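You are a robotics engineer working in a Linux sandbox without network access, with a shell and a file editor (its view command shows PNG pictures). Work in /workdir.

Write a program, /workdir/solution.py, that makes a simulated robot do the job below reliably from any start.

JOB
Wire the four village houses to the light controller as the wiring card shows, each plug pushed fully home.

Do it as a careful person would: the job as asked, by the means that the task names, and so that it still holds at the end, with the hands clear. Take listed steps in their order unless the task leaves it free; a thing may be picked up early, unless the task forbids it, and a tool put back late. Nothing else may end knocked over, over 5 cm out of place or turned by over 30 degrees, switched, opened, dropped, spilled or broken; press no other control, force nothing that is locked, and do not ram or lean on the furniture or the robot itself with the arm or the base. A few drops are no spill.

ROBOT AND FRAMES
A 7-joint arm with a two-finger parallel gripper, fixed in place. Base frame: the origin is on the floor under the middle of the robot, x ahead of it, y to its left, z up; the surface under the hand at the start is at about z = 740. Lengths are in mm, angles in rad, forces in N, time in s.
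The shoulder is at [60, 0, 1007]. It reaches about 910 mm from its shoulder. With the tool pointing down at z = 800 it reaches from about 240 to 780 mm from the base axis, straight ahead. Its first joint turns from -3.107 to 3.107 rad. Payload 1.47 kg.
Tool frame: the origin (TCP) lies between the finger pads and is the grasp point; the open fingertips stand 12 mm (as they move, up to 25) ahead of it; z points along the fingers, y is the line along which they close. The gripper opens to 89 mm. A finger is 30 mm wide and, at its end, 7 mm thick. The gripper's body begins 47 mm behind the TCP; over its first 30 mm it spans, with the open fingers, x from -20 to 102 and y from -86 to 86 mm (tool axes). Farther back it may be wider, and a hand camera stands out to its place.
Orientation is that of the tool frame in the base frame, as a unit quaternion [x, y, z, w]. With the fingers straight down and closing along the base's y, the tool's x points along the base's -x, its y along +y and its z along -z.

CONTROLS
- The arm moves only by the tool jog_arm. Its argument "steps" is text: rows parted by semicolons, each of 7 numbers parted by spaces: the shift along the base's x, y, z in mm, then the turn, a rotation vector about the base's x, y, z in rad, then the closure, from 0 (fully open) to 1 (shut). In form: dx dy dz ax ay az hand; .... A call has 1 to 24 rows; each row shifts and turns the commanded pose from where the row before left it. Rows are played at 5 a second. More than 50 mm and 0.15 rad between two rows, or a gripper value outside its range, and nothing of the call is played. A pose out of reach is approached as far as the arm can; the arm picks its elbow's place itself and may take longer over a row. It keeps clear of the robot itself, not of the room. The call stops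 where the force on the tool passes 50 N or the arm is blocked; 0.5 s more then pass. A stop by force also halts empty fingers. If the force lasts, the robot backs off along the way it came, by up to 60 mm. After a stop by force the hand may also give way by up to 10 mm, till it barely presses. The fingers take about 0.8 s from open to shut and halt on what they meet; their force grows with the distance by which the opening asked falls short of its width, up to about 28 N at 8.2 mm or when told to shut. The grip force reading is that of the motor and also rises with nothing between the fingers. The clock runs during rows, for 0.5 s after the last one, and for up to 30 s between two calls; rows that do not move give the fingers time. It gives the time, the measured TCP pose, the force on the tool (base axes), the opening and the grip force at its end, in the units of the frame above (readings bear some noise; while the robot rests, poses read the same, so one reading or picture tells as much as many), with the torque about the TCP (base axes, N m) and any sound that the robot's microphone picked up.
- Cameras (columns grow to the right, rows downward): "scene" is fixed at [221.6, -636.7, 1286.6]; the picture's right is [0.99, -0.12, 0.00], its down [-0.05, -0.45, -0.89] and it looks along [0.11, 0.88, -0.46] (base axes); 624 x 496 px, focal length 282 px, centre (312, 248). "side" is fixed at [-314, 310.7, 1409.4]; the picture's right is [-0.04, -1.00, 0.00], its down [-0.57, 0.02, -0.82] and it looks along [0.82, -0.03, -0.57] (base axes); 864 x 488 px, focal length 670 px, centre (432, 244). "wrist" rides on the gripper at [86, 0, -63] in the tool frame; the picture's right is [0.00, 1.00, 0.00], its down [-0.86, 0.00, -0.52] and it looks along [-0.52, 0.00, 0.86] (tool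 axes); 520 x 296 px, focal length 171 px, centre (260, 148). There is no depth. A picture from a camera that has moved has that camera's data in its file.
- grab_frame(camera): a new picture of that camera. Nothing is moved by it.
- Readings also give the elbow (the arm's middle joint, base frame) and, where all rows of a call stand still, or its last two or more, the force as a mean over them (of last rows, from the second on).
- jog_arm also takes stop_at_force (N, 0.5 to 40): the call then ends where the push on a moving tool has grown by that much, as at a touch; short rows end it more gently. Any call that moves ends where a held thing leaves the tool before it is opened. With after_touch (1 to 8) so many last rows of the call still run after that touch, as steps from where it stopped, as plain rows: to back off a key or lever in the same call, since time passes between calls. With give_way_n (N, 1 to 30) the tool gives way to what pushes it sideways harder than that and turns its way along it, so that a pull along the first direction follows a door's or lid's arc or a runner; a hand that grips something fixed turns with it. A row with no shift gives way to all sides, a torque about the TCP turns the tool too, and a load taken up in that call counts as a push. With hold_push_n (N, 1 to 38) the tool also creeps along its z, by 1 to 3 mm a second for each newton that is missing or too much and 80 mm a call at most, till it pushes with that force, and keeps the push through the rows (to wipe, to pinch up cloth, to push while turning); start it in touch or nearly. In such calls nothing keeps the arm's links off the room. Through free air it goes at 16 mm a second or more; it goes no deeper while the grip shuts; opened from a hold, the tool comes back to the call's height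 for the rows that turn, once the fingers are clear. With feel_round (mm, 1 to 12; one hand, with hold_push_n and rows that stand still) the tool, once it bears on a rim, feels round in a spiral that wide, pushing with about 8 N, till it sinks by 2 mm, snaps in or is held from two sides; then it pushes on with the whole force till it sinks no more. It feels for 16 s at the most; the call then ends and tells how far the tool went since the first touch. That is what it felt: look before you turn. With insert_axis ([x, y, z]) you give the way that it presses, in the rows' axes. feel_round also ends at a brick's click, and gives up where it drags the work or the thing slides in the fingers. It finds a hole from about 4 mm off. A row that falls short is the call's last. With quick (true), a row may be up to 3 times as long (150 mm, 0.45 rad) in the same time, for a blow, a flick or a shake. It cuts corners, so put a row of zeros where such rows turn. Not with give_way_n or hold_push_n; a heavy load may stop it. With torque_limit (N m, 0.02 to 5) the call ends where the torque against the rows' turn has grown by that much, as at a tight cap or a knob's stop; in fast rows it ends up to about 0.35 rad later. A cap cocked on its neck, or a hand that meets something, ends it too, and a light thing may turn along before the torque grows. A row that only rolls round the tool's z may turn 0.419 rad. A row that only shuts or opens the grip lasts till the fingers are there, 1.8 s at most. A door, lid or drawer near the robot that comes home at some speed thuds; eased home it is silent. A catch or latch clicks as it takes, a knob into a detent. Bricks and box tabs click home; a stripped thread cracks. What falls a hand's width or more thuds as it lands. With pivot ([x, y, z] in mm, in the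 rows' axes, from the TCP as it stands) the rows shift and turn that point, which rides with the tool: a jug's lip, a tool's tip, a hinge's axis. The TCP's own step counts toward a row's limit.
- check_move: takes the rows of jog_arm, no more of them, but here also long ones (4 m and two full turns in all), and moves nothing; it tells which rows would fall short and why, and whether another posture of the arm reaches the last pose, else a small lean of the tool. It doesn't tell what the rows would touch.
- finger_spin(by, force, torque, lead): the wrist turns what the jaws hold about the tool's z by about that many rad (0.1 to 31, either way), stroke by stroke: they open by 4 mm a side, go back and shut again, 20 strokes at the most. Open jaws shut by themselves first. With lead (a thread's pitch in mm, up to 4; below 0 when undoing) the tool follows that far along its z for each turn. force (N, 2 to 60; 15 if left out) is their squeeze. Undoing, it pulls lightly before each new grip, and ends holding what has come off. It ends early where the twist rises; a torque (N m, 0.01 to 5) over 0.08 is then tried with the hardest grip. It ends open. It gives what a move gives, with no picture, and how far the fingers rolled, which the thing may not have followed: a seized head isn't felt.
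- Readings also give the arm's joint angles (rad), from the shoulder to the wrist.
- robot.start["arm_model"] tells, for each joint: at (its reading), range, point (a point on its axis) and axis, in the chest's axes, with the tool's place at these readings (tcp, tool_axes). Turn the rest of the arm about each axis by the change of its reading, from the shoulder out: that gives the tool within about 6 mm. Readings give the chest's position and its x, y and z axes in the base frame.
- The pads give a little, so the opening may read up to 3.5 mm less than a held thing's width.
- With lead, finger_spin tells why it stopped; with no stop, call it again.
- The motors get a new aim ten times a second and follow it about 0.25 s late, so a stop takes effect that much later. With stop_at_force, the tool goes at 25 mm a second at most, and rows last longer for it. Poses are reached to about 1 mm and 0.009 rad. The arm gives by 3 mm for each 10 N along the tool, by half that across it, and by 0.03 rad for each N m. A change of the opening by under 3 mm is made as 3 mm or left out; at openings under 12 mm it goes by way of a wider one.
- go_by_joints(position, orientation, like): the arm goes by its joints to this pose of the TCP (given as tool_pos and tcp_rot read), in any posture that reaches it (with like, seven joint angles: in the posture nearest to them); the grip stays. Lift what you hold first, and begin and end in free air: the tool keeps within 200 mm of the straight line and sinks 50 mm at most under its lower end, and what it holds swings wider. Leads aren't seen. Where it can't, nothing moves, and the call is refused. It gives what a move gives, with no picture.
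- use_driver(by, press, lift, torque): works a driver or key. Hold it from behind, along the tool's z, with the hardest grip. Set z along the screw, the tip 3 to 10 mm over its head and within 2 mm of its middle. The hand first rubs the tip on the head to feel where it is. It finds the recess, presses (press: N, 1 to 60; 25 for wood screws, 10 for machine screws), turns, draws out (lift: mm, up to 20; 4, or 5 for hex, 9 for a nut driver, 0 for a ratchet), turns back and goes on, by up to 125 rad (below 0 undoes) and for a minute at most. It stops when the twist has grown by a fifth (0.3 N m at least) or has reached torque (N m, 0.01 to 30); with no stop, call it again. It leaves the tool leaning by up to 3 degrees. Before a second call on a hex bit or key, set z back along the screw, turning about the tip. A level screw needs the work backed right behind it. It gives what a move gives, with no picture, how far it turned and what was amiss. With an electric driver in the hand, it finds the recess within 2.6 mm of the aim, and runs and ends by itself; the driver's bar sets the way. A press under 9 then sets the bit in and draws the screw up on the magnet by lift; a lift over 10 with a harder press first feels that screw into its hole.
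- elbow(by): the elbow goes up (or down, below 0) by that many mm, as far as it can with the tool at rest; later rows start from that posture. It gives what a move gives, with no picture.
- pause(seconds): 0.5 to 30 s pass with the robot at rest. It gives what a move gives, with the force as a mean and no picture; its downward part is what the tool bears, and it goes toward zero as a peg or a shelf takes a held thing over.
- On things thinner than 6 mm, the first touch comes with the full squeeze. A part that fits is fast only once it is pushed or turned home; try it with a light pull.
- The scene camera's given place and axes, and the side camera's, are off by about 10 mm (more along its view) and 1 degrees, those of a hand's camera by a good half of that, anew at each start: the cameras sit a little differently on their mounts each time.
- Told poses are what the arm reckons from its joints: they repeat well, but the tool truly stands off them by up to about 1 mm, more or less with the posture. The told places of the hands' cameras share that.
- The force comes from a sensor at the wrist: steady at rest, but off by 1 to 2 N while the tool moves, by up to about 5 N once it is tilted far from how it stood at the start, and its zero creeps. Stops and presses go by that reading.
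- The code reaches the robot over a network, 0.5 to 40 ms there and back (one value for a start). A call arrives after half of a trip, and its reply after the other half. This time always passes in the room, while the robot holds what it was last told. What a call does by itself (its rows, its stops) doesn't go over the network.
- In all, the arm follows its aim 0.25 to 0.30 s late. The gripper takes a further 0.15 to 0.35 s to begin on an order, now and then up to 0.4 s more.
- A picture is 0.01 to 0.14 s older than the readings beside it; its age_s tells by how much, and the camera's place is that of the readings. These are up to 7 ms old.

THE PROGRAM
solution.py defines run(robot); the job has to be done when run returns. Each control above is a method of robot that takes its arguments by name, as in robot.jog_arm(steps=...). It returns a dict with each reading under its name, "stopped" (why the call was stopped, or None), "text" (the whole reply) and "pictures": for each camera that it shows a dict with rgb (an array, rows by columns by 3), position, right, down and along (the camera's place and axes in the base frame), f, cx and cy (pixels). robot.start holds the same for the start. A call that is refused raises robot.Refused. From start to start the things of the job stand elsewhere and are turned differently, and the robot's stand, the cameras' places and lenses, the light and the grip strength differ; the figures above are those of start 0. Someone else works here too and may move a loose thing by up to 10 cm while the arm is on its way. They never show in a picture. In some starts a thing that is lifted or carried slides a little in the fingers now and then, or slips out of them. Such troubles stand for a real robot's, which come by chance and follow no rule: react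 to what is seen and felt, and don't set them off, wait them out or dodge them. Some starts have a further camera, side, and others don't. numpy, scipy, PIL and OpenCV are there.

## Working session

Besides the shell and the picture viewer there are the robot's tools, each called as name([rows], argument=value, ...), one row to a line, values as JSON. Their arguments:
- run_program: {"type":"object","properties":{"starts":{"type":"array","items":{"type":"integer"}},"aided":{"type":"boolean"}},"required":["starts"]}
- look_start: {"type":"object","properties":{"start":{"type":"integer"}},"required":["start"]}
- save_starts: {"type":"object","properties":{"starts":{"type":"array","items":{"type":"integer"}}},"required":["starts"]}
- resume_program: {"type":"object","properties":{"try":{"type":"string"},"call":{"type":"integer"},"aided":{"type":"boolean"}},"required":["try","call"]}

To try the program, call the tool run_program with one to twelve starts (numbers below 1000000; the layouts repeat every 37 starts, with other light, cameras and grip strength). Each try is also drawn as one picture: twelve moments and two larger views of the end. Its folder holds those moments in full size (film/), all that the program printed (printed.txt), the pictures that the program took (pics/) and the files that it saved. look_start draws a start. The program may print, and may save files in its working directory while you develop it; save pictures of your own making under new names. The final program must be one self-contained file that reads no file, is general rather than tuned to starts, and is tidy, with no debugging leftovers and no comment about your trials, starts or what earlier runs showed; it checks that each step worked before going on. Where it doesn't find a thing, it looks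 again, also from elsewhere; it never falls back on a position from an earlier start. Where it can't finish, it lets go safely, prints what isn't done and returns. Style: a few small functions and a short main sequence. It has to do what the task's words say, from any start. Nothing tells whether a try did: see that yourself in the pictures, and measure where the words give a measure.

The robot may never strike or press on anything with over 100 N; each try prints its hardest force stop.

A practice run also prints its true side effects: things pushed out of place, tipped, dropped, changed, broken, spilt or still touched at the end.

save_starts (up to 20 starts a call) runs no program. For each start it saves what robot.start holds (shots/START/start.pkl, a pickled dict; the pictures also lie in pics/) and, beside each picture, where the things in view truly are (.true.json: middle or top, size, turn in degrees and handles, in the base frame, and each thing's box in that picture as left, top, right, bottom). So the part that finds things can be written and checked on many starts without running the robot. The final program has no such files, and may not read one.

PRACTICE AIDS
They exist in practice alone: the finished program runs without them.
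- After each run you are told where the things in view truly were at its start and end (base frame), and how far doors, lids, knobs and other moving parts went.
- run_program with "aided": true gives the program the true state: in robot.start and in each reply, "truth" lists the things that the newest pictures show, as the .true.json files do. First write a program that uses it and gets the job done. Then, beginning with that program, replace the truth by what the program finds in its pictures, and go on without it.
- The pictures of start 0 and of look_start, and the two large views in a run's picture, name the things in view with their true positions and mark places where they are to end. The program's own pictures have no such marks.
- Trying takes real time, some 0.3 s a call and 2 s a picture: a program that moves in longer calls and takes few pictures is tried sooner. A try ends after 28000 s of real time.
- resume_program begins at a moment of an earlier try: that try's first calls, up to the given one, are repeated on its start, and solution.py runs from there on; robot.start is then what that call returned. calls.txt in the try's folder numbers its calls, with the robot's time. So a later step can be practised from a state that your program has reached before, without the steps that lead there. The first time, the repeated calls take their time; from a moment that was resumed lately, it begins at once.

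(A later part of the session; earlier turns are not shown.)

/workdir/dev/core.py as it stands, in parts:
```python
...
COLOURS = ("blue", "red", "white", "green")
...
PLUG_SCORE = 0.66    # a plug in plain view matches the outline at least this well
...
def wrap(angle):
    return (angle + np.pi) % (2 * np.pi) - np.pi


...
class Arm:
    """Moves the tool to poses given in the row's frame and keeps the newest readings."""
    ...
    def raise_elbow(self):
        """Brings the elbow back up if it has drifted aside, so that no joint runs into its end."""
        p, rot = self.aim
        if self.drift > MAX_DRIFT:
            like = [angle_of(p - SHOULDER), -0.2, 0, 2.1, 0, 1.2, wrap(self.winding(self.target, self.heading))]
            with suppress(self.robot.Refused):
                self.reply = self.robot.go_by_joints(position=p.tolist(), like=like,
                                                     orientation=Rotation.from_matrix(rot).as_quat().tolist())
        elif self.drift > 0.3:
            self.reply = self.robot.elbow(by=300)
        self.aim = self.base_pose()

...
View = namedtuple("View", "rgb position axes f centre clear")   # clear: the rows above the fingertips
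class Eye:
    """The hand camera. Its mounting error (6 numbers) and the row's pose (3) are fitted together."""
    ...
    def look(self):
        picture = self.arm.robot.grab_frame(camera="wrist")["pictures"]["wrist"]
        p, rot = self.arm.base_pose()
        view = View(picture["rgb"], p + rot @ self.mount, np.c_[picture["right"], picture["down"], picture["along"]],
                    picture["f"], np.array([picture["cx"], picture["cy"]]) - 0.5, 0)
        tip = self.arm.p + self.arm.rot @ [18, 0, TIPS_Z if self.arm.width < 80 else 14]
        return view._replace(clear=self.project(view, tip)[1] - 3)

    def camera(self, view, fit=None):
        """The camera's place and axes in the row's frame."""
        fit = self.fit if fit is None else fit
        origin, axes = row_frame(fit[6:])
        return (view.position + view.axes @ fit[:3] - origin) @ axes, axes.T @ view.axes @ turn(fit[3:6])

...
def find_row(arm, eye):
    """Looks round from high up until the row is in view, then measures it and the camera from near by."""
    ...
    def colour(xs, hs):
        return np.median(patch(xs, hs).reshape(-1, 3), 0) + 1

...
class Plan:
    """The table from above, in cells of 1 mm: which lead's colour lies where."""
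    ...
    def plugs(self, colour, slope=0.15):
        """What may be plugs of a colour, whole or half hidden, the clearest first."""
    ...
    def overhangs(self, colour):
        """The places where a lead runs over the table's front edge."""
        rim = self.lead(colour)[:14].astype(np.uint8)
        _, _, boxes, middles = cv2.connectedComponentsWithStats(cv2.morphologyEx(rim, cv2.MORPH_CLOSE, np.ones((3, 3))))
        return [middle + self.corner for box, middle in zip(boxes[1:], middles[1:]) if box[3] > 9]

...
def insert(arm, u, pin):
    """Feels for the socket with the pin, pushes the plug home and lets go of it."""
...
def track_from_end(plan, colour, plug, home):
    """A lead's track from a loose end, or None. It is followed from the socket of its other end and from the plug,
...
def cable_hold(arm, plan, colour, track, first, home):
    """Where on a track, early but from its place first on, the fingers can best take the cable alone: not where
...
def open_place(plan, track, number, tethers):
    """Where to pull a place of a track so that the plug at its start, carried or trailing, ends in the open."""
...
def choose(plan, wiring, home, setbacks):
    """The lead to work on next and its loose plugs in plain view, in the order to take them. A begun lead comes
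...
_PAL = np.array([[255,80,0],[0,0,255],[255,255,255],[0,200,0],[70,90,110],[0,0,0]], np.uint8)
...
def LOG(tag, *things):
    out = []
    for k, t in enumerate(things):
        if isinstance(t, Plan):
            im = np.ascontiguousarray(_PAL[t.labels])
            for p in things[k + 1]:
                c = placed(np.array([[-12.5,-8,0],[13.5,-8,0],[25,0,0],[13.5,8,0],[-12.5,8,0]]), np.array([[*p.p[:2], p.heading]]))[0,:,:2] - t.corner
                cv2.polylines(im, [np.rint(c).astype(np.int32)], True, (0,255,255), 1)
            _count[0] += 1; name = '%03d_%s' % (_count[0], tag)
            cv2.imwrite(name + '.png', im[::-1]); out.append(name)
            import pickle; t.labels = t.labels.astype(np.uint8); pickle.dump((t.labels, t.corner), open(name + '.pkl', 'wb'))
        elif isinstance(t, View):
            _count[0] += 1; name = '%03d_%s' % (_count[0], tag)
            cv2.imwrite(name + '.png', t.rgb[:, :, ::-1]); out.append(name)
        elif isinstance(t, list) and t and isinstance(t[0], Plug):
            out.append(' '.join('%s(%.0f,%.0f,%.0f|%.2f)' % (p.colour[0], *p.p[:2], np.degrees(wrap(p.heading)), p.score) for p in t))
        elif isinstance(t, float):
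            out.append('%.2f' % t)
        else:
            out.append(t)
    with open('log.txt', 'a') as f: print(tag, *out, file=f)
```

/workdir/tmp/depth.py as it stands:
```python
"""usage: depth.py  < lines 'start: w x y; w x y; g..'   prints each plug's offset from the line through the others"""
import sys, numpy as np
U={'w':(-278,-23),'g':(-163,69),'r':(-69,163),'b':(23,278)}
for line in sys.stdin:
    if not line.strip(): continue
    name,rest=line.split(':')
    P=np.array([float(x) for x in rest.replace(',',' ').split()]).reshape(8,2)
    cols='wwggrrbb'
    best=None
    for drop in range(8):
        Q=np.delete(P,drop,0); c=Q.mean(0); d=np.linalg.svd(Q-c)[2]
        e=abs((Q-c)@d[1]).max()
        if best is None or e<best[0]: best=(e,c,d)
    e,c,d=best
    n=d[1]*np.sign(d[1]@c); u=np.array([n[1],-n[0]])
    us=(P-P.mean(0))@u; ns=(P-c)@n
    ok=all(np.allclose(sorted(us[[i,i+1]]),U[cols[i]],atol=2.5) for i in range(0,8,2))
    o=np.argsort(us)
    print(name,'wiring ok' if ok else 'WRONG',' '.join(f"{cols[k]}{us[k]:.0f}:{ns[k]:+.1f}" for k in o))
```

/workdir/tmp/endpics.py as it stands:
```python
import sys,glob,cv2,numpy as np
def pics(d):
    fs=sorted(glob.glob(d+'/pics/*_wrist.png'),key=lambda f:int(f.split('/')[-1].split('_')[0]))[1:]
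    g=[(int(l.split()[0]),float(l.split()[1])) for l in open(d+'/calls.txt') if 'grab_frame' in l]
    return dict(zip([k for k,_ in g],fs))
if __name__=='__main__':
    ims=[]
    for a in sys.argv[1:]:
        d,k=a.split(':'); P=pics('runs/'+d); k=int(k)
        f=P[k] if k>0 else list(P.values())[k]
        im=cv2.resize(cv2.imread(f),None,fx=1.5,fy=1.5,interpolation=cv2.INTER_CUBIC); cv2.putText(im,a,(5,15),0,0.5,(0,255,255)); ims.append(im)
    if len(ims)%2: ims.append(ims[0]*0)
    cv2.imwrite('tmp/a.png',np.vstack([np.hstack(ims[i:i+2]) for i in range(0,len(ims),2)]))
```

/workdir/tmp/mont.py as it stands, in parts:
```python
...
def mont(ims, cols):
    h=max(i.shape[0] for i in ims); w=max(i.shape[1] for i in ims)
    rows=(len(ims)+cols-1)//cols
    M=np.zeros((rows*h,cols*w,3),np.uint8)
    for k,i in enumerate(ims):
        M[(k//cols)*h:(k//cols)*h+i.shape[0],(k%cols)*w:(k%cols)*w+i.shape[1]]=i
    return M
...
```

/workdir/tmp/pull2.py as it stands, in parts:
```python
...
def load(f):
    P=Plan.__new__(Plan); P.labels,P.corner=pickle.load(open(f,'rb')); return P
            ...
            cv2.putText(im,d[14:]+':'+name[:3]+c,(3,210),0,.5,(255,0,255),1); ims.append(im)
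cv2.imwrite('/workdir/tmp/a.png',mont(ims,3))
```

```bash
cd /workdir; python3 tmp/depth.py <<'E'
206: 554 403 374 583 455 502 619 338 686 271 522 435 586 370 767 190
208: 483 332 303 512 384 431 548 267 615 201 451 365 516 300 696 119
209: 589 297 409 477 490 396 654 232 721 165 557 329 622 264 802 84
210: 483 332 303 512 384 431 548 267 451 365 615 201 516 300 696 119
212: 527 -57 527 198 527 83 527 -149 527 -243 527 -11 526 -103 527 -358
213: 526 -157 527 98 527 -17 527 -249 527 -343 527 -111 527 -203 526 -458
215: 448 367 268 548 513 303 349 467 580 236 415 400 481 335 661 155
214: 207 526 -48 527 67 527 299 527 393 527 161 527 253 527 508 527
198: 589 368 409 548 490 467 655 303 721 236 557 400 622 335 802 155
242: 448 368 268 548 349 466 513 303 580 236 415 400 661 155 480 335
226: 413 403 232 583 313 502 478 338 544 271 380 435 626 190 445 370
E
ls runs/030_start211; grep grab_frame runs/030_start211/calls.txt | head -70 | awk '{printf "%s:%s ", $1,$2}'; cat tmp/seq.py
```

```text
206 wiring ok w-278:+0.0 g-163:+0.0 r-69:+0.0 w-23:+0.0 b23:-0.7 g69:+0.0 r163:+0.0 b278:+0.0
208 wiring ok w-278:-0.3 g-163:-0.3 r-69:+0.4 w-23:-0.3 b23:+0.4 g69:-0.3 r163:+0.4 b278:-0.3
209 wiring ok w-278:+0.0 g-163:+0.0 r-69:+0.0 w-23:+0.0 b23:-0.0 g69:-0.0 r163:-0.0 b278:-0.0
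210 wiring ok w-278:-0.3 g-163:-0.3 r-69:+0.4 w-23:-0.3 b23:+0.4 g69:-0.3 r163:+0.4 b278:-0.3
212 wiring ok w-278:+0.0 g-163:+0.0 r-69:+0.0 w-23:+0.0 b23:-1.0 g69:+0.0 r163:+0.0 b278:+0.0
213 wiring ok w-278:-0.2 g-163:-0.1 r-69:+0.1 w-23:-0.9 b23:+0.2 g69:+0.2 r163:+0.3 b278:-0.5
215 wiring ok w-278:+0.5 g-163:+0.4 r-69:-0.4 w-23:-0.4 b23:+0.2 g69:+0.2 r163:+0.1 b278:-0.0
214 wiring ok w-278:+0.0 g-163:+0.0 r-69:+0.0 w-23:-1.0 b23:+0.0 g69:+0.0 r163:+0.0 b278:+0.0
198 wiring ok w-278:+0.0 g-163:+0.0 r-69:+0.0 w-23:+0.0 b23:-0.0 g69:+0.7 r163:-0.0 b278:-0.0
242 wiring ok w-278:+0.9 g-163:-0.0 r-69:-0.2 w-23:+0.4 b23:-0.4 g69:+0.3 r163:+0.1 b278:-0.1
226 wiring ok w-278:+0.1 g-164:-0.1 r-69:-0.2 w-23:+0.4 b23:-0.4 g69:+0.3 r163:-0.6 b278:-0.0
calls.txt
film
film.png
pics
printed.txt
solution.py
3:2.5 5:4.8 8:8.2 12:11.6 16:20.9 19:23.7 21:26.3 23:30.6 26:34.0 29:36.5 32:39.1 38:50.9 63:90.6 66:93.0 69:95.6 72:98.2 77:105.0 106:154.6 108:156.2 110:157.7 112:159.5 116:165.2 144:211.1 146:212.8 148:214.4 150:216.0 165:248.4 167:257.0 169:265.5 171:274.1 186:311.8 188:320.2 190:328.8 193:338.1 210:378.7 212:387.2 214:395.8 216:404.4 220:410.8 247:455.5 250:458.1 253:460.9 256:463.3 268:494.5 273:508.5 278:522.6 281:532.9 283:542.2 285:551.7 287:561.1 302:596.1 304:604.8 306:613.3 308:621.9 312:629.6 336:667.6 339:670.5 341:672.1 343:673.9 359:720.2 361:728.7 363:737.3 365:745.9 369:753.0 397:801.0 400:803.4 402:805.3 404:807.1 409:818.2 413:831.4 import sys,glob,re
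for d in sorted(sum((glob.glob(f'runs/{p}_start*') for p in sys.argv[1:]),[])):
    out=[]; plan=''
    for l in open(d+'/log.txt'):
        w=l.split()
        if w[0]=='plan': plan=l
        if w[0]=='GO': out.append(w[1][0].upper())
        if w[0] in('PULL','HAUL'):
            ns=[int(m) for m in re.findall(w[1][0]+r'\(-?\d+,(-?\d+)',plan)]
            out.append(w[1][0]+('h' if w[0]=='HAUL' else '')+str(max(ns) if ns else '?'))
        if w[0]=='STUCK': out[-1]+='!'
        if w[0]=='TEST': out.append('T')
        if w[0]=='FAST': out[-1]+=w[1][0]
    print(d[5:].replace('_start',':'),' '.join(out[:40]))
```

```bash
cd /workdir; cat > tmp/replan.py <<'E'
"""replan.py RUN x y yaw_deg : maps of a single-file try, from its pictures (groups of four survey views)"""
import sys,json,numpy as np,cv2; sys.path.insert(0,'dev'); sys.path.insert(0,'tmp')
import core; from core import *; from endpics import pics; from mont import mont
d='runs/'+sys.argv[1]; P=pics(d); eye=Eye.__new__(Eye); eye.fit=np.zeros(9); eye.fit[6:]=[float(sys.argv[2]),float(sys.argv[3]),np.radians(float(sys.argv[4]))]
def view(f):
    j=json.load(open(f[:-4]+'.json')); return View(np.ascontiguousarray(cv2.imread(f)[:,:,::-1]),np.array(j['position']),np.c_[j['right'],j['down'],j['along']],j['f'],np.array([j['cx'],j['cy']])-.5,190)
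ims=[]; grp=[]; lo,hi=int(sys.argv[5]),int(sys.argv[6]); plans={}
for k,f in P.items():
    if not lo<=k<=hi: continue
    v=view(f); pos,ax=eye.camera(v)
    if abs(ax[1,0])>0.9 and pos[2]>200 and ax[2,2]<-0.9: grp.append(v)
    else: grp=[]
    if len(grp)==4:
        plan=plans[k]=Plan(eye,grp); grp=[]; im=np.ascontiguousarray(core._PAL[plan.labels])
        print(k,' '.join('%s(%.0f,%.0f,%.0f|%.2f)'%(p.colour[0],*p.p[:2],np.degrees(wrap(p.heading)),p.score) for c in COLOURS for p in plan.plugs(c) if p.score>PLUG_SCORE))
        im=cv2.resize(cv2.copyMakeBorder(im[::-1,140:940],0,3,0,3,cv2.BORDER_CONSTANT),None,fx=.64,fy=.64,interpolation=cv2.INTER_AREA); cv2.putText(im,str(k),(3,190),0,.5,(255,0,255),1); ims.append(im)
cv2.imwrite('tmp/a.png',mont(ims,3))
E
python3 tmp/replan.py 030_start211 579.4 396.3 -45 20 560
```

```text
32 b(70,-143,158|0.91) b(86,-104,157|0.93) r(-31,-89,15|0.87) r(-42,-59,29|0.89) w(12,-231,-1|0.89) w(12,-189,-0|0.87) g(177,-208,-152|0.85) g(197,-249,-149|0.83)
72 b(93,-97,155|0.93) b(76,-135,157|0.84) r(-23,-78,30|0.87) w(19,-182,-1|0.90) w(19,-224,-2|0.86) g(207,-240,-144|0.87) g(184,-202,-152|0.85)
112 b(86,-103,157|0.92) b(70,-142,159|0.81) w(13,-231,-0|0.79) w(12,-189,-0|0.68) g(177,-208,-152|0.83) g(196,-248,-151|0.83)
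150 b(80,-126,143|0.91) w(13,-233,-1|0.89) w(63,-140,-3|0.80) g(198,-249,-152|0.89) g(179,-212,-162|0.88)
171 b(103,-146,180|0.86) w(12,-232,-1|0.89) w(63,-140,-2|0.79) g(222,-246,-151|0.80) g(207,-236,-151|0.79)
193 b(177,-157,162|0.67) w(19,-225,1|0.90) w(69,-133,-4|0.84) g(250,-265,-170|0.85) g(258,-280,-162|0.81)
216 b(209,-212,138|0.85) r(-69,-11,91|0.67) w(13,-232,0|0.90) w(63,-140,-4|0.83) g(244,-273,-169|0.82) g(250,-287,-162|0.79)
256 w(20,-225,1|0.88) w(67,-119,11|0.77) w(152,-300,-5|0.66) g(250,-265,-169|0.84) g(256,-280,-162|0.77)
287 w(13,-234,-0|0.85) w(62,-129,11|0.80) g(246,-275,-168|0.79) g(252,-289,-159|0.80)
308 r(-68,-9,89|0.67) w(13,-232,-0|0.89) w(61,-127,11|0.77)
343 w(68,-120,11|0.68)
365 w(-11,-233,-25|0.80)
404 
454 
479 
503 
527 
550 
```

View /workdir/tmp/a.png

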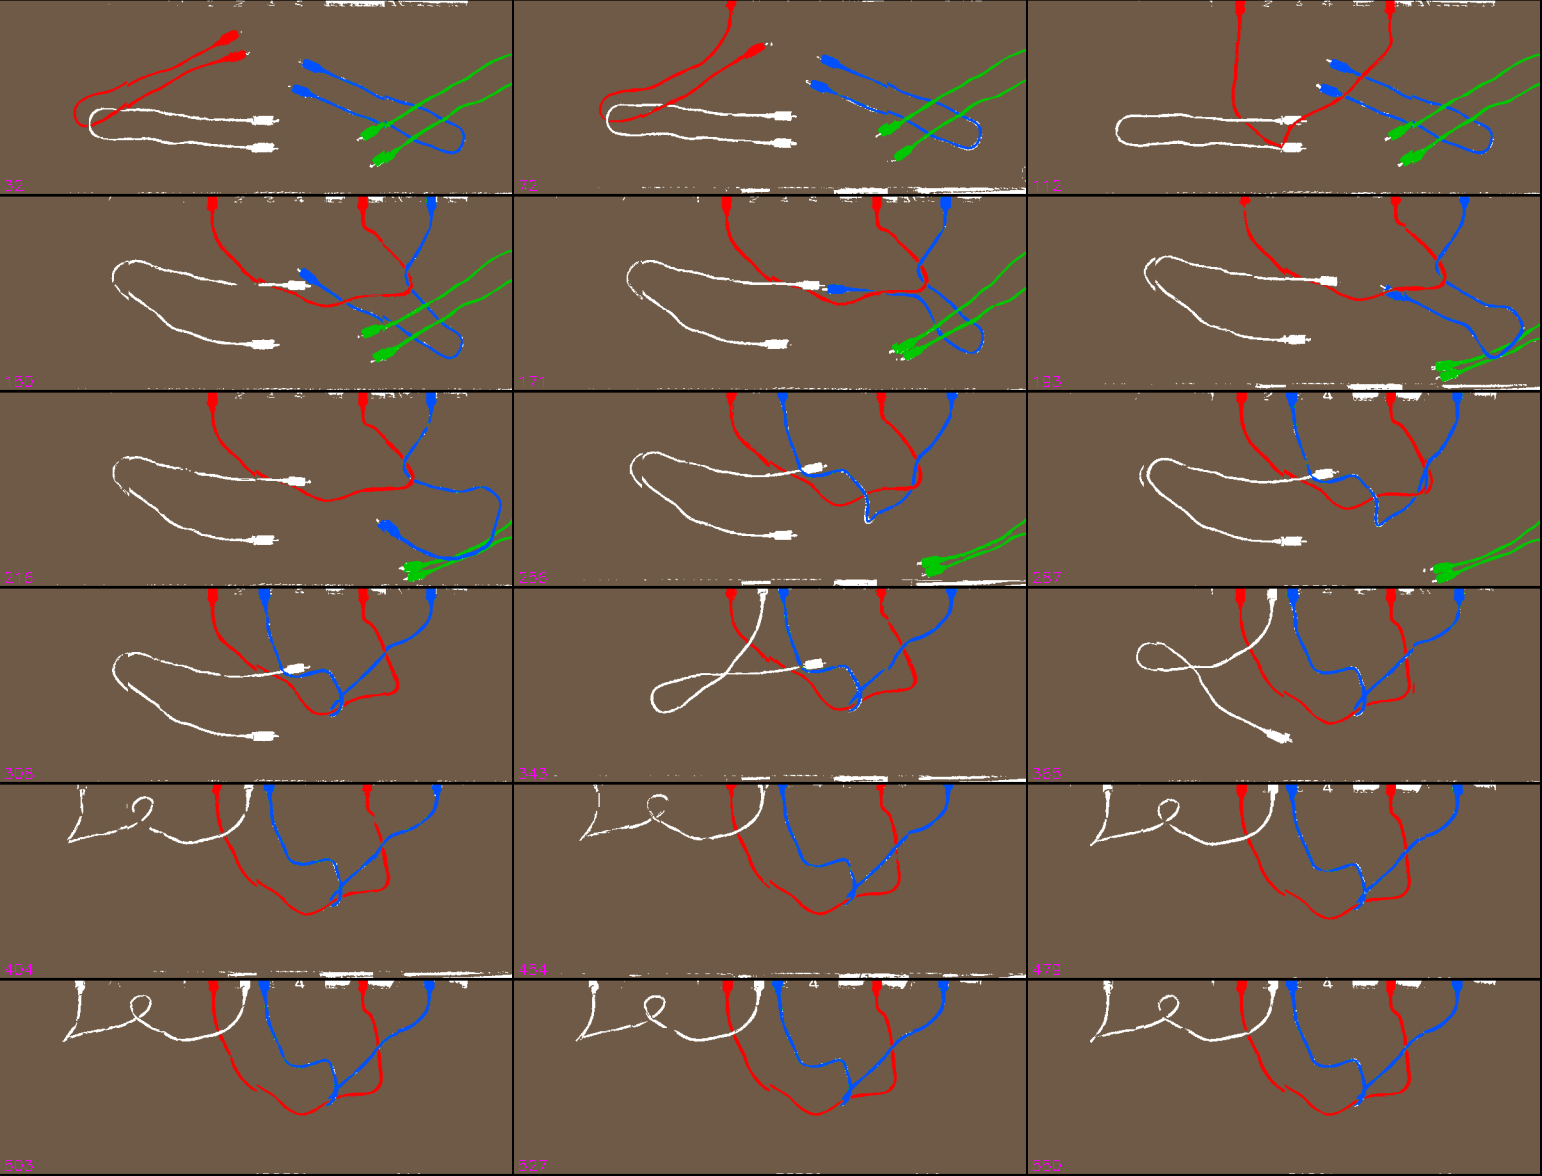

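```bash
cd /workdir; awk '$1>=256 && $1<=303' runs/030_start211/calls.txt | awk '{printf "%s:%s:%s ", $1,$2,substr($4,1,4)}'; cat > tmp/picreplay.py <<'E'
"""A stand-in robot that replays a single-file try's wrist pictures; the tool's pose is derived from the camera's."""
import json,numpy as np,cv2
from scipy.spatial.transform import Rotation
from endpics import pics
class PicReplay:
    class Refused(Exception): pass
    def __init__(s,d):
        s.P=pics(d); s.files=list(s.P.values()); s.k=0
        s.start=dict(s.state(),pictures={'wrist':s.pic()})
    def seek(s,call): s.k=list(s.P).index(call)
    def pic(s):
        b=s.files[s.k][:-4]; p=json.load(open(b+'.json')); p['rgb']=np.ascontiguousarray(cv2.imread(b+'.png')[:,:,::-1]); return p
    def state(s):
        p=s.pic(); a=np.radians(31.0); C=np.array([[0,1,0],[-np.cos(a),0,-np.sin(a)],[-np.sin(a),0,np.cos(a)]]).T
        R=Rotation.from_matrix(np.c_[p['right'],p['down'],p['along']]@C.T)
        return {'tool_pos':list(p['position']-R.apply([86,0,-63])),'tcp_rot':list(R.as_quat()),'ft_force':[0,0,0],'grip_width':88.9,'joint angles':[0]*7,'stopped':None,'text':''}
    def grab_frame(s,camera): p=s.pic(); s.k+=1; return {'pictures':{'wrist':p}}
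    def jog_arm(s,**kw): return s.state()
    elbow=go_by_joints=jog_arm
E
cat > tmp/e3.py <<'E'
import sys,pickle; sys.path.insert(0,'/workdir/dev'); sys.path.insert(0,'/workdir/tmp')
import core; from core import *; from picreplay import PicReplay; from mont import mont
core.LOG=lambda *a:None
r=PicReplay('runs/030_start211'); arm=Arm(r); eye=Eye(arm); find_row(arm,eye); print(eye.fit*[1,1,1,1000,1000,1000,1,1,57.3]); pickle.dump(eye.fit,open('tmp/fit211.pkl','wb'))
home={-69.:'red',163.:'red',23.:'blue',278.:'blue'}; ims=[]
for c in (247,281):
    r.seek(c); vs=[]
    for i in range(4): arm.reply=r.state(); vs.append(eye.look())
    plan=Plan(eye,vs); im=np.ascontiguousarray(core._PAL[plan.labels]); P=lambda x:np.rint(x[:2]-plan.corner).astype(int).tolist()
    col,plugs=choose(plan,{'white':[-278.,-23.],'green':[-163.,69.]},home,dict.fromkeys(COLOURS,0)); print(col,[(p.p,p.heading,p.score) for p in plugs],plan.overhangs(col))
    for plug in plugs:
      for rep in range(2):
        track=track_from_end(plan,col,plug,home); p,h,n=cable_hold(arm,plan,col,track,12,home); g=open_place(plan,track,n,[]); print(p,h,n*4,g)
        cv2.polylines(im,[np.rint(track-plan.corner).astype(np.int32)],False,(0,255,255),1); cv2.arrowedLine(im,P(p),P(g),(255,0,255),1)
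    ims.append(im[::-1,400:].copy()); ims.append(cv2.resize(vs[int(eye.camera(vs[0])[0][0]<0)*3].rgb[:,:,::-1],None,fx=1.3,fy=1.3))
cv2.imwrite('tmp/a.png',mont(ims,2))
E
python3 tmp/e3.py
```

```text
256:463.3:grab 257:464.1:elbo 258:469.4:jog_ 259:470.6:jog_ 260:471.6:jog_ 261:472.4:jog_ 262:474.6:jog_ 263:476.1:jog_ 264:477.9:jog_ 265:484.1:jog_ 266:492.5:jog_ 267:494.5:jog_ 268:494.5:grab 269:495.3:elbo 270:497.2:jog_ 271:506.5:jog_ 272:508.5:jog_ 273:508.5:grab 274:509.3:elbo 275:511.3:jog_ 276:520.7:jog_ 277:522.6:jog_ 278:522.6:grab 279:524.7:jog_ 280:532.9:jog_ 281:532.9:grab 282:542.2:jog_ 283:542.2:grab 284:551.7:jog_ 285:551.7:grab 286:561.0:jog_ 287:561.1:grab 288:564.1:jog_ 289:565.3:jog_ 290:566.2:jog_ 291:566.9:jog_ 292:567.7:jog_ 293:568.4:jog_ 294:570.9:jog_ 295:572.6:jog_ 296:575.3:jog_ 297:583.0:jog_ 298:586.2:jog_ 299:587.7:jog_ 300:593.8:jog_ 301:596.1:jog_ 302:596.1:grab 303:604.8:jog_ [ -2.    1.3 -12.4   4.9  -4.2  -2.7 579.9 396.5 -45.1]
green [(array([ 252.5, -289.9,    6.4]), np.float64(3.4666666666666672), np.float64(0.7940304174560201)), (array([ 246.2, -274.8,    6.4]), np.float64(3.329166666666666), np.float64(0.8449994216300215))] [array([ 250.7, -294.2])]
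[ 311.5 -268.1   27. ] 3.4666666666666637 60 [ 340. -150.]
[ 311.5 -268.1   27. ] 3.4666666666666637 60 [ 340. -150.]
[ 316.8 -264.4   27. ] 3.6291666666666678 72 [ 340. -150.]
[ 331.3 -257.8   27. ] 3.5042084115952656 88 [ 140. -180.]
green [(array([ 251.4, -290.5,    6.4]), np.float64(3.5020833333333337), np.float64(0.8123118347333762)), (array([ 245.1, -275.7,    6.4]), np.float64(3.3479166666666678), np.float64(0.8209521502060163))] [array([ 248.7, -294.4])]
[ 410.2 -196.2   27. ] 3.8270312109498 184 [ 260. -135.]
[ 407.1 -198.7   27. ] 3.802083333333336 180 [ 240. -135.]
[ 404.1 -200.4   27. ] 3.822864544283132 176 [ 240. -150.]
[ 417.1 -188.    27. ] 0.8063240130768716 200 [ 280. -135.]
```

View /workdir/tmp/a.png

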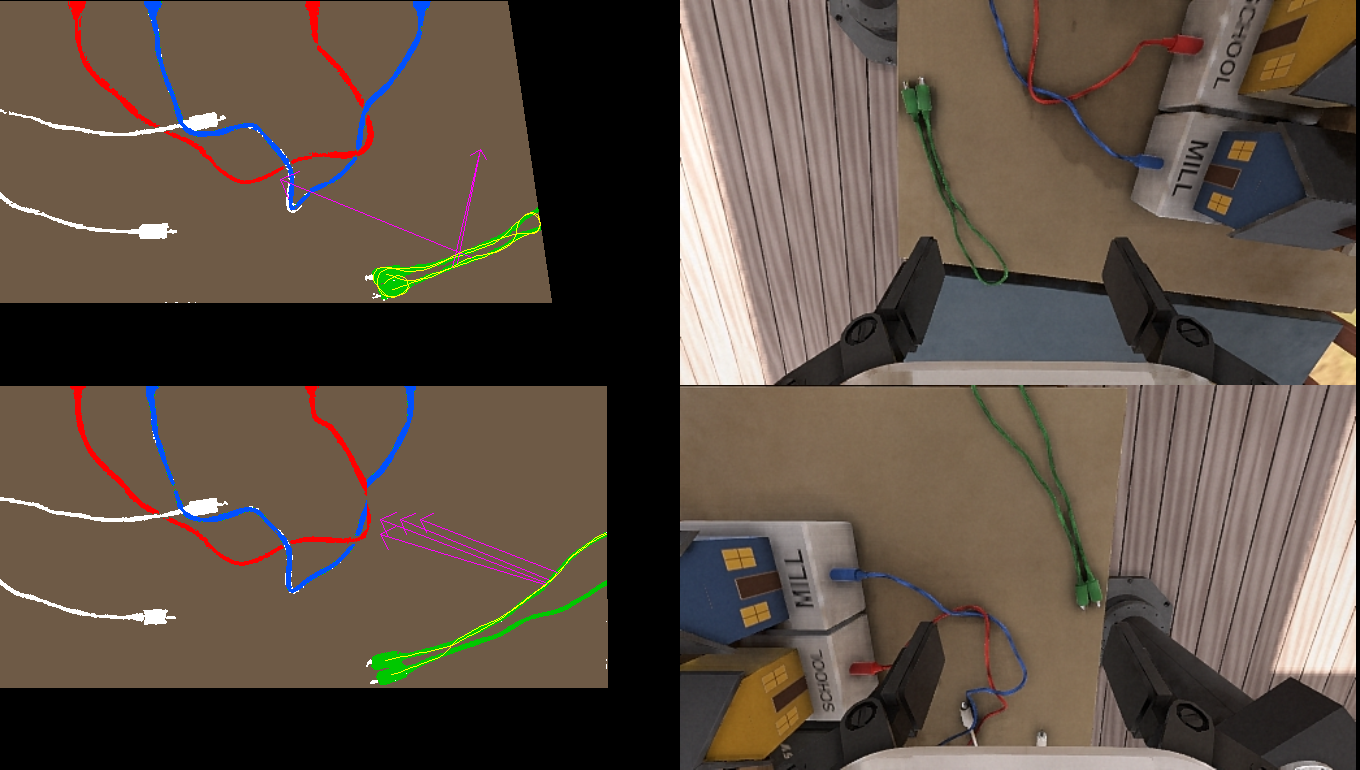

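```bash
cd /workdir; ls; ls dev tmp | head -120; wc -l solution.py dev/p*.py; cmp solution.py tmp/solution_v030.py && echo same
```

```text
dev
dev_v016
dev_v017
dev_v018
dev_v020
dev_v026
dev_v029
mk.sh
old
pics
runs
shots
solution.py
start0
tmp
dev:
__pycache__
core.py
lab.py
p1_head.py
p2_arm.py
p3_eye.py
p4_map.py
p5_work.py
p8_log.py
p9_data.py
rec.py
wrapper.py
x1.py
x2.py
x3.py
x4.py
x5.py
x6.py

tmp:
a.png
assemble.py
b.png
ba0.py
c1.py
c2.py
calls.py
card.py
card2.py
cards.pkl
closeview.py
depth.py
ds.pkl
ds.py
e1.py
e2.py
e3.py
ed.py
endpics.py
ev.py
fin.py
fin2.py
fin3.py
final.py
find.py
fit161.pkl
fit211.pkl
full.py
geo.py
held.py
hook.py
iktest.py
inh.pkl
inh.py
judge.py
kin.py
lg.sh
mont.py
mont2.py
ov.py
picreplay.py
pl.py
plans.py
plug.py
pull.py
pull2.py
reach.py
replan.py
replay.py
row.py
row2.py
row3.py
row4.py
rowerr.py
rows.pkl
seat2.py
seat3.py
seatm.py
seq.py
show.py
side.png
side_0.png
side_12.png
side_18.png
side_24.png
side_30.png
side_36.png
side_6.png
sideb_12.png
sideb_25.png
single.py
solution_v021.py
solution_v029.py
solution_v030.py
sub.py
touch.py
tr.py
v1.py
v2.py
v3.py
v4.py
wrist.png
x0.pkl
  1042 solution.py
   100 dev/p1_head.py
   138 dev/p2_arm.py
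   245 dev/p3_eye.py
   150 dev/p4_map.py
   434 dev/p5_work.py
    27 dev/p8_log.py
    17 dev/p9_data.py
  2153 total
same
```

```bash
cd /workdir; sed -n 1,420p solution.py
```

```text
"""Wire the village houses to the light controller as the wiring card shows.

Places are in the row's frame (mm): its origin is on the table under the middle of the controller's
face, u runs along the row to the right, n into the row (the leads lie at n < 0), h is up.
A heading is the direction in the (u, n) plane in which a held plug's pin points.
"""
from collections import namedtuple
from contextlib import suppress
from itertools import permutations

import cv2
import numpy as np
from scipy.optimize import least_squares
from scipy.spatial.transform import Rotation

U, N, UP = np.eye(3)
TABLE_Z = 740.0
DICE = np.random.default_rng(0)

# The village
HOUSES = {"red": -278.0, "white": -163.0, "yellow": 163.0, "blue": 278.0}   # by their colours on the card
OUTLETS = {1: -69.0, 2: -23.0, 3: 23.0, 4: 69.0}
SOCKET_NAMES = dict(zip(["barn", "church", "school", "mill"] + [f"outlet {number}" for number in OUTLETS],
                        [*HOUSES.values(), *OUTLETS.values()]))
SOCKETS = sorted(SOCKET_NAMES.values())
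SOCKET_H = 40.5
EDGE_N = -310.0      # the table's front edge
ROW_BOXES = [((-336, 0, 0), (336, 140, 62)), ((-105, 0, 0), (105, 140, 67)), ((-336, 28, 0), (-105, 140, 155)),
             ((105, 28, 0), (336, 140, 155)), ((-180, 28, 0), (-146, 65, 226))]

# The leads
COLOURS = ("blue", "red", "white", "green")
PLUG_H = 6.4         # height of a lying plug's axis
PIN = 20.0           # from a plug's middle to the tip of its pin
CABLE = 520.0
PLUG_SCORE = 0.66    # a plug in plain view matches the outline at least this well
SEATED = -13.0       # n of the middle of a plug that is home

# The hand
LEAN = 0.12          # leans the hand's body away from the roofs
TIPS_Z = 24.5        # from the TCP to the nearly shut fingertips
GRIP_H = 27.0        # the TCP's height with the leaning fingertips just clear of the table
GRIP_BACK = 11.0     # the TCP stands this far behind a held plug's middle
FINGER_FRONT = np.array([-15.0, 0.0, TIPS_Z])   # the fingertips' foremost edge, in the tool's axes
PLUG_OPENING = 22.0
TUG = 7.0            # a carried lead that pulls this hard (N) has snagged
LANE_N, LANE_H = -135.0, 105.0   # from here outward and upward the hand can turn freely
FULL_OPENING = 88.9

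# The arm
SHOULDER = np.array([60.0, 0.0, 1007.0])
STRETCH = 642.0      # from the shoulder to the wrist, just short of a straight arm
WRIST = (76, 247)    # how far the wrist stands off the tool's axis, and behind the TCP
MAX_WINDING = 3.4    # the last joint's range, with what a swing of the elbow adds
MAX_DRIFT = 1.3      # from a wider swing than this the elbow comes back only by a change of posture


class Stuck(Exception):
    """A step did not work out; the hand has to be freed and the table looked at again."""


def unit(angle):
    return np.array([np.cos(angle), np.sin(angle), 0.0])


def angle_of(vector):
    return np.arctan2(vector[1], vector[0])


def wrap(angle):
    return (angle + np.pi) % (2 * np.pi) - np.pi


def turn(rotvec):
    return cv2.Rodrigues(np.asarray(rotvec, float))[0]


def turn_between(a, b):
    return Rotation.from_matrix(b @ a.T).as_rotvec()


def attitude(heading, lean=0.0, roll=0.0):
    """Tool axes with the fingers down, the camera behind the heading, the tips leaning ahead and rolled to its left."""
    return turn(UP * heading) @ turn(U * roll) @ turn(-N * lean) * [-1, 1, -1]


def lattice(us, ns, hs):
    return np.array([(u, n, h) for u in us for n in ns for h in hs], float)


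def placed(points, poses):
    """Points (ahead, aside, up) as they lie for each of the poses (u, n, heading)."""
    cos, sin, (x, y, z) = np.cos(poses[:, 2:]), np.sin(poses[:, 2:]), points.T
    return np.stack(np.broadcast_arrays(poses[:, :1] + cos * x - sin * y, poses[:, 1:2] + sin * x + cos * y, z), -1)


def row_frame(pose):
    """Origin and axes of the row's frame in the base frame, from its x, y and yaw."""
    return np.array([pose[0], pose[1], TABLE_Z]), turn(UP * pose[2])


# ---------------------------------------------------------------- moving the arm

class Arm:
    """Moves the tool to poses given in the row's frame and keeps the newest readings."""

    def __init__(self, robot):
        self.robot, self.reply = robot, robot.start
        self.origin, self.axes = row_frame([0, 0, 0])
        self.aim, self.opening = self.base_pose(), FULL_OPENING
        self.lowest = np.inf   # the lowest height reached so far: that of the table, as the arm reckons it
        self.pinches = []      # the places where the fingers have come down
        self.unloaded = self.force   # the force reading when the tool last stood in free air
        self.wary = False      # a cable may hang on a finger, so that even the empty hand has to feel its way

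    def base_pose(self):
        return np.array(self.reply["tool_pos"]), Rotation.from_quat(self.reply["tcp_rot"]).as_matrix()

    p = property(lambda self: (self.base_pose()[0] - self.origin) @ self.axes)
    rot = property(lambda self: self.axes.T @ self.base_pose()[1])
    target = property(lambda self: (self.aim[0] - self.origin) @ self.axes)
    shoulder = property(lambda self: (SHOULDER - self.origin) @ self.axes)
    heading = property(lambda self: self.angles()[0])
    up = property(lambda self: -attitude(*self.angles() * [1, 0, 1])[:, 2])   # upward along the fingers' faces
    force = property(lambda self: np.array(self.reply["ft_force"]) @ self.axes)
    drift = property(lambda self: abs(self.reply["joint angles"][2]))   # how far the elbow has swung aside
    width = property(lambda self: self.reply["grip_width"])

    def angles(self):
        """The commanded heading, lean and roll."""
        heading, roll, pitch = Rotation.from_matrix(self.axes.T @ self.aim[1] * [-1, 1, -1]).as_euler("ZXY")
        return np.array([heading, -pitch, roll])

    def reaches(self, p, rot):
        x, y, z = (self.shoulder - p) @ rot
        return np.hypot(np.hypot(x, y) - WRIST[0], z + WRIST[1]) < STRETCH

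    def winding(self, p, heading):
        """The last joint's angle for a pose with the elbow up, not wrapped."""
        return angle_of(p - self.shoulder) - heading - np.pi

    def headings(self, p, heading):
        """The ways to turn to a heading at a place that the last joint allows, the shortest first."""
        now, joint = self.winding(self.target, self.heading), self.reply["joint angles"][6]
        offset = joint + wrap(now - joint) - now
        ways = self.heading + wrap(heading - self.heading) + 2 * np.pi * np.array([0, -1, 1])
        return sorted((way for way in ways if abs(self.winding(p, way) + offset) <= MAX_WINDING),
                      key=lambda way: abs(way - self.heading))

    def jog(self, rows, **options):
        closure = 1 - self.opening / FULL_OPENING
        steps = ";".join(" ".join(f"{value:.5f}" for value in [*row, closure]) for row in rows)
        self.reply = self.robot.jog_arm(steps=steps, **options)
        self.lowest = min(self.lowest, self.p[2])

    def rest(self):
        self.jog(np.zeros((3, 6)))

    def grip(self, opening):
        self.opening = opening
        self.rest()

    def line(self, p, heading=None, lean=None, roll=None, step=45.0, **options):
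        """Goes straight to a pose; angles left out stay. Returns False if the move was stopped or fell short."""
        start = np.r_[self.target, self.angles()]
        goal = np.r_[p, [old if new is None else new for old, new in zip(start[3:], (heading, lean, roll))]]
        count = int(max(np.linalg.norm((goal - start)[:3]) / step, np.linalg.norm((goal - start)[3:]) / 0.13)) + 1
        poses = [self.aim] + [(self.origin + self.axes @ pose[:3], self.axes @ attitude(*pose[3:]))
                              for pose in np.linspace(start, goal, count + 1)[1:]]
        rows = np.array([np.r_[b[0] - a[0], turn_between(a[1], b[1])] for a, b in zip(poses, poses[1:])])
        parts = (np.linalg.norm(rows[:, 3:], axis=1) / 0.145).astype(int) + 1
        rows = (rows / parts[:, None]).repeat(parts, 0)
        for done in range(0, len(rows), 24):
            self.jog(rows[done:done + 24], **options)
            if self.reply["stopped"] or "out of reach" in self.reply["text"]:
                self.aim = self.base_pose()
                return False
        self.aim = poses[-1]
        return True

    def move(self, *pose, **options):
        if not self.line(*pose, **options):
            raise Stuck("a move was stopped" if self.reply["stopped"] else "a place is out of reach")

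    def settle(self, p, heading, lean, roll):
        """Goes to a pose near by in free air and corrects what the readings show to be off."""
        for _ in range(4):
            self.move(p, self.heading + wrap(heading - self.heading), lean, roll)
            askew = np.linalg.norm(turn_between(self.rot, attitude(heading, lean, roll)))
            if np.linalg.norm(self.p - p) < 0.5 and askew < 0.012:
                break
            self.aim = self.base_pose()
        self.unloaded = self.force

    def feel(self, *pose):
        return self.line(*pose, **({"stop_at_force": TUG} if self.wary else {}))

    def to_lane(self):
        """Rises, then draws back from the row."""
        if self.target[2] < LANE_H - 1:
            self.line(np.r_[self.target[:2], LANE_H], stop_at_force=TUG)
        if self.target[1] > LANE_N + 1:
            self.feel(lane(self.target))

    def travel(self, p, heading, lean, roll=0.0, later=None):
        """Takes the empty hand to a place above the leads, turning only where it is clear of the row.
        Of two ways round it takes the one that suits a later place and heading."""
        self.to_lane()
        ways = self.headings(p, heading)
        if later:
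            ways.sort(key=lambda way: min(abs(way - end) for end in self.headings(*later)))
        return self.feel(lane(p), ways[0], lean, roll) and (np.allclose(lane(p), p) or self.feel(p))

    def raise_elbow(self):
        """Brings the elbow back up if it has drifted aside, so that no joint runs into its end."""
        p, rot = self.aim
        if self.drift > MAX_DRIFT:
            like = [angle_of(p - SHOULDER), -0.2, 0, 2.1, 0, 1.2, wrap(self.winding(self.target, self.heading))]
            with suppress(self.robot.Refused):
                self.reply = self.robot.go_by_joints(position=p.tolist(), like=like,
                                                     orientation=Rotation.from_matrix(rot).as_quat().tolist())
        elif self.drift > 0.3:
            self.reply = self.robot.elbow(by=300)
        self.aim = self.base_pose()

    def unwind(self):
        """Raises the elbow while near the row; for a change of posture the hand first goes where it may swing."""
        room = np.array([np.clip(self.target[0], -100, 100), -190, 280])
        if self.drift <= MAX_DRIFT or self.travel(room, self.side_heading(), 0.0):
            self.raise_elbow()

    def side_heading(self):
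        """The nearer heading along the row."""
        return np.pi if self.reply["joint angles"][6] > 0 else 0.0


def lane(p):
    return np.array([p[0], min(p[1], LANE_N), max(p[2], LANE_H)])


# ---------------------------------------------------------------- the hand camera and the row

View = namedtuple("View", "rgb position axes f centre clear")   # clear: the rows above the fingertips


class Eye:
    """The hand camera. Its mounting error (6 numbers) and the row's pose (3) are fitted together."""

    def __init__(self, arm):
        self.arm, self.fit, self.sightings = arm, np.zeros(9), []
        p, rot = arm.base_pose()
        self.mount = rot.T @ (arm.robot.start["pictures"]["wrist"]["position"] - p)

    def look(self):
        picture = self.arm.robot.grab_frame(camera="wrist")["pictures"]["wrist"]
        p, rot = self.arm.base_pose()
        view = View(picture["rgb"], p + rot @ self.mount, np.c_[picture["right"], picture["down"], picture["along"]],
                    picture["f"], np.array([picture["cx"], picture["cy"]]) - 0.5, 0)
        tip = self.arm.p + self.arm.rot @ [18, 0, TIPS_Z if self.arm.width < 80 else 14]
        return view._replace(clear=self.project(view, tip)[1] - 3)

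    def camera(self, view, fit=None):
        """The camera's place and axes in the row's frame."""
        fit = self.fit if fit is None else fit
        origin, axes = row_frame(fit[6:])
        return (view.position + view.axes @ fit[:3] - origin) @ axes, axes.T @ view.axes @ turn(fit[3:6])

    def project(self, view, points, fit=None):
        position, axes = self.camera(view, fit)
        rays = (points - position) @ axes
        return rays[..., :2] / np.maximum(rays[..., 2:], 1.0) * view.f + view.centre

    def sample(self, view, points):
        """The picture's colours at a grid of points (black outside of it)."""
        pixels = self.project(view, points).astype(np.float32)
        return cv2.remap(view.rgb, pixels, None, cv2.INTER_CUBIC).astype(np.float32)

    def find_socket(self, view, u, window):
        """Where a socket's middle shows on the row's face, or None: a pale ring on the controller, else a hole."""
        ring, cell = u in OUTLETS.values(), 0.5
        half = 11.5 if ring else 7.0
        span = np.arange(-half, half + cell, cell)
        radius = np.hypot(*np.meshgrid(span, span))
        pattern = cv2.GaussianBlur(((radius > 3.3) & (radius < (9.3 if ring else 99))).astype(np.float32), (0, 0), 1.6)
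        span = np.arange(-half - window, half + window + cell, cell)
        points = np.array([u, 0, SOCKET_H]) + span[None, :, None] * U + span[:, None, None] * UP
        pixels = self.project(view, points[[0, 0, -1, -1], [0, -1, 0, -1]])
        size = np.sqrt(cv2.contourArea(cv2.convexHull(pixels.astype(np.float32)))) / (span[-1] - span[0])
        if (pixels < 0).any() or (pixels > 2 * view.centre).any() or size < 0.36:
            return None
        match = cv2.matchTemplate(self.sample(view, points).mean(2), pattern, cv2.TM_CCOEFF_NORMED)
        i, j = np.unravel_index(match.argmax(), match.shape)
        if match[i, j] < (0.85 if ring else 0.75) or min(i, j) == 0 or max(i, j) == len(match) - 1:
            return None
        shift = np.array([j + peak(match[i, j - 1:j + 2]), 0, i + peak(match[i - 1:i + 2, j])]) * cell
        return np.array([u - window, 0, SOCKET_H - window]) + shift

    def calibrate(self, view, window):
        """Adds the sockets that a view shows to the fit. Returns their number."""
        seen = [(u, self.find_socket(view, u, window)) for u in SOCKETS]
        seen = [(u, point) for u, point in seen if point is not None]
        if len(seen) < 3:
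            return 0
        self.sightings.append((view, np.array([[u, 0, SOCKET_H] for u, _ in seen]),
                               self.project(view, np.array([point for _, point in seen]))))

        def misfit(fit):
            errors = [(self.project(v, points, fit) - pixels).ravel() for v, points, pixels in self.sightings]
            return np.concatenate(errors + [fit[:3] / 20, fit[3:6] / 0.04])

        scale = [1, 1, 1, 0.003, 0.003, 0.003, 1, 1, 0.003]
        self.fit = least_squares(misfit, self.fit, loss="soft_l1", f_scale=0.4, x_scale=scale).x
        self.arm.origin, self.arm.axes = row_frame(self.fit[6:])
        return len(seen)


def peak(three):
    """Offset of a parabola's top from the middle of three values."""
    return (three[0] - three[2]) / (2 * (three[0] - 2 * three[1] + three[2]) - 1e-9)


def locate(eye, view, looks, poses):
    """The pose (u, n, yaw) of a thing at which its points best meet their masks, and the share that do."""
    looks = [(np.pad(mask, 1), points) for mask, points in looks]

    def score(poses):
        total = 0
        for mask, points in looks:
            pixels = (eye.project(view, placed(points, poses)) + 1.5).astype(int)
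            pixels = pixels.clip(0, np.array(mask.shape[::-1]) - 1)
            total = total + mask[pixels[..., 1], pixels[..., 0]].mean(1)
        return total / len(looks)

    scores = score(poses)
    for spread in (1.0, 0.5, 0.25):
        best = poses[np.argsort(-scores)[:60]]
        poses = (best[:, None] + DICE.normal(size=(60, 60, 3)) * spread * np.array([10, 10, 0.04])).reshape(-1, 3)
        scores = score(poses)
    return poses[np.argsort(-scores)[:30]].mean(0), scores.max()


def gable(u):
    return np.r_[lattice([u - 32, u + 32], [40], [72, 108]), lattice([u - 12, u + 12], [40], [120])]


def row_looks(rgb):
    """Masks of the row's colours in a picture, each with points of the row that have that colour."""
    image = cv2.GaussianBlur(rgb.astype(np.float32), (0, 0), 0.8) + 1
    (r, g, b), value = image.transpose(2, 0, 1), image.max(2)
    tint = 1 - image.min(2) / value
    dark, pale = (value < 85) & (tint < 0.35), (value > 85) & (tint < 0.24)
    table = (tint > 0.24) & (tint < 0.52) & (r > g) & (g > b) & (g > 0.72 * r)
    return [((g < 0.5 * r) & (b < 0.5 * r), gable(HOUSES["red"])), (b > 1.4 * r, gable(HOUSES["blue"])),
            ((b < 0.35 * r) & (g > 0.58 * r), gable(HOUSES["yellow"])),
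            (dark, lattice(range(-92, 93, 46), [0], [10, 56])), (dark, lattice(range(-92, 93, 46), [6, 60], [66])),
            (pale, lattice([-320, -240, -200, -120], [0], [12, 52])),
            (pale, lattice([120, 200, 240, 320], [0], [12, 52])),
            (table, lattice(range(-300, 301, 120), [-8], [0]))]


def spot_row(eye, view):
    """Sets the row's pose to what best explains a view's colours, in plain, warm or cool light.
    Returns the share that it explains."""
    distance, azimuth, skew = lattice(np.arange(420, 880, 16), angle_of(view.axes[:, 2]) + np.arange(-1.1, 1.1, 0.025),
                                      np.arange(-0.8, 0.81, 0.07)).T
    poses = np.c_[distance * np.cos(azimuth), distance * np.sin(azimuth), azimuth + skew - np.pi / 2]
    eye.fit, eye.sightings = np.zeros(9), []
    casts = [1, 1, 1], [1.1, 1, 0.92], [0.93, 1, 1.07]
    fits = [locate(eye, view, row_looks(view.rgb / cast), poses) for cast in casts]
    eye.fit[6:], share = max(fits, key=lambda fit: fit[1])
    return share


def find_row(arm, eye):
    """Looks round from high up until the row is in view, then measures it and the camera from near by."""
    for heading in (0.7, 0.0, 1.4, -0.6, 2.0):
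        arm.origin, arm.axes = row_frame([0, 0, 0])
        arm.line(np.r_[arm.target[:2], max(arm.target[2], 320)])
        arm.raise_elbow()
        p = 390 * unit(heading + 0.3) + 320 * UP
        arm.line(p, arm.headings(p, heading)[0], 0.15)
        if spot_row(eye, eye.look()) > 0.62 and measure_row(arm, eye):
            return
    raise Stuck("the row of houses was not found")


def measure_row(arm, eye):
    """Finds the sockets from above the row's rough place, then fits row and camera to them. Tells if that worked."""
    arm.origin, arm.axes = row_frame(eye.fit[6:])
    for u, skew in ((-40, -0.3), (60, 0.3)):
        arm.travel(np.array([u, -170, 270]), np.pi / 2 + skew, 0.45)
        view = eye.look()
        if spot_row(eye, view) > 0.62 and eye.calibrate(view, 20):
            break
    else:
        return False
    for u, h, skew in ((0, 150, -0.3), (-130, 110, -0.9), (130, 110, 0.9), (0, 110, 0.3)):
        arm.travel(np.array([u, LANE_N, h]), np.pi / 2 + skew, 0.1)
        arm.rest()
        eye.calibrate(eye.look(), 9)
    return len(eye.sightings) >= 4


# ---------------------------------------------------------------- the wiring card

CARD_LINES = np.array([272.5, 229.5, 186.0, 142.0])   # heights of its four lines
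DIGITS = {1: [(-6, 9), (3, 15), (3, -15)],
          2: [(-7, 9), (-3, 15), (4, 15), (7, 9), (4, 1), (-7, -15), (8, -15)],
          3: [(-7, 10), (-2, 15), (6, 12), (5, 4), (0, 1), (8, -6), (6, -13), (-2, -15), (-7, -10)],
          4: [(5, -15), (5, 15), (1, 15), (-8, -7), (9, -7)]}


def on_card(xs, hs):
    """Points on the card's leaning face, in the card's own frame."""
    points = lattice(xs, [0], np.ravel(hs))
    return points + np.outer(0.47 * (points[:, 2] - 261), N)


def spot_card(eye, view):
    grey = cv2.GaussianBlur(view.rgb.min(2).astype(np.float32), (0, 0), 0.7) + 1
```

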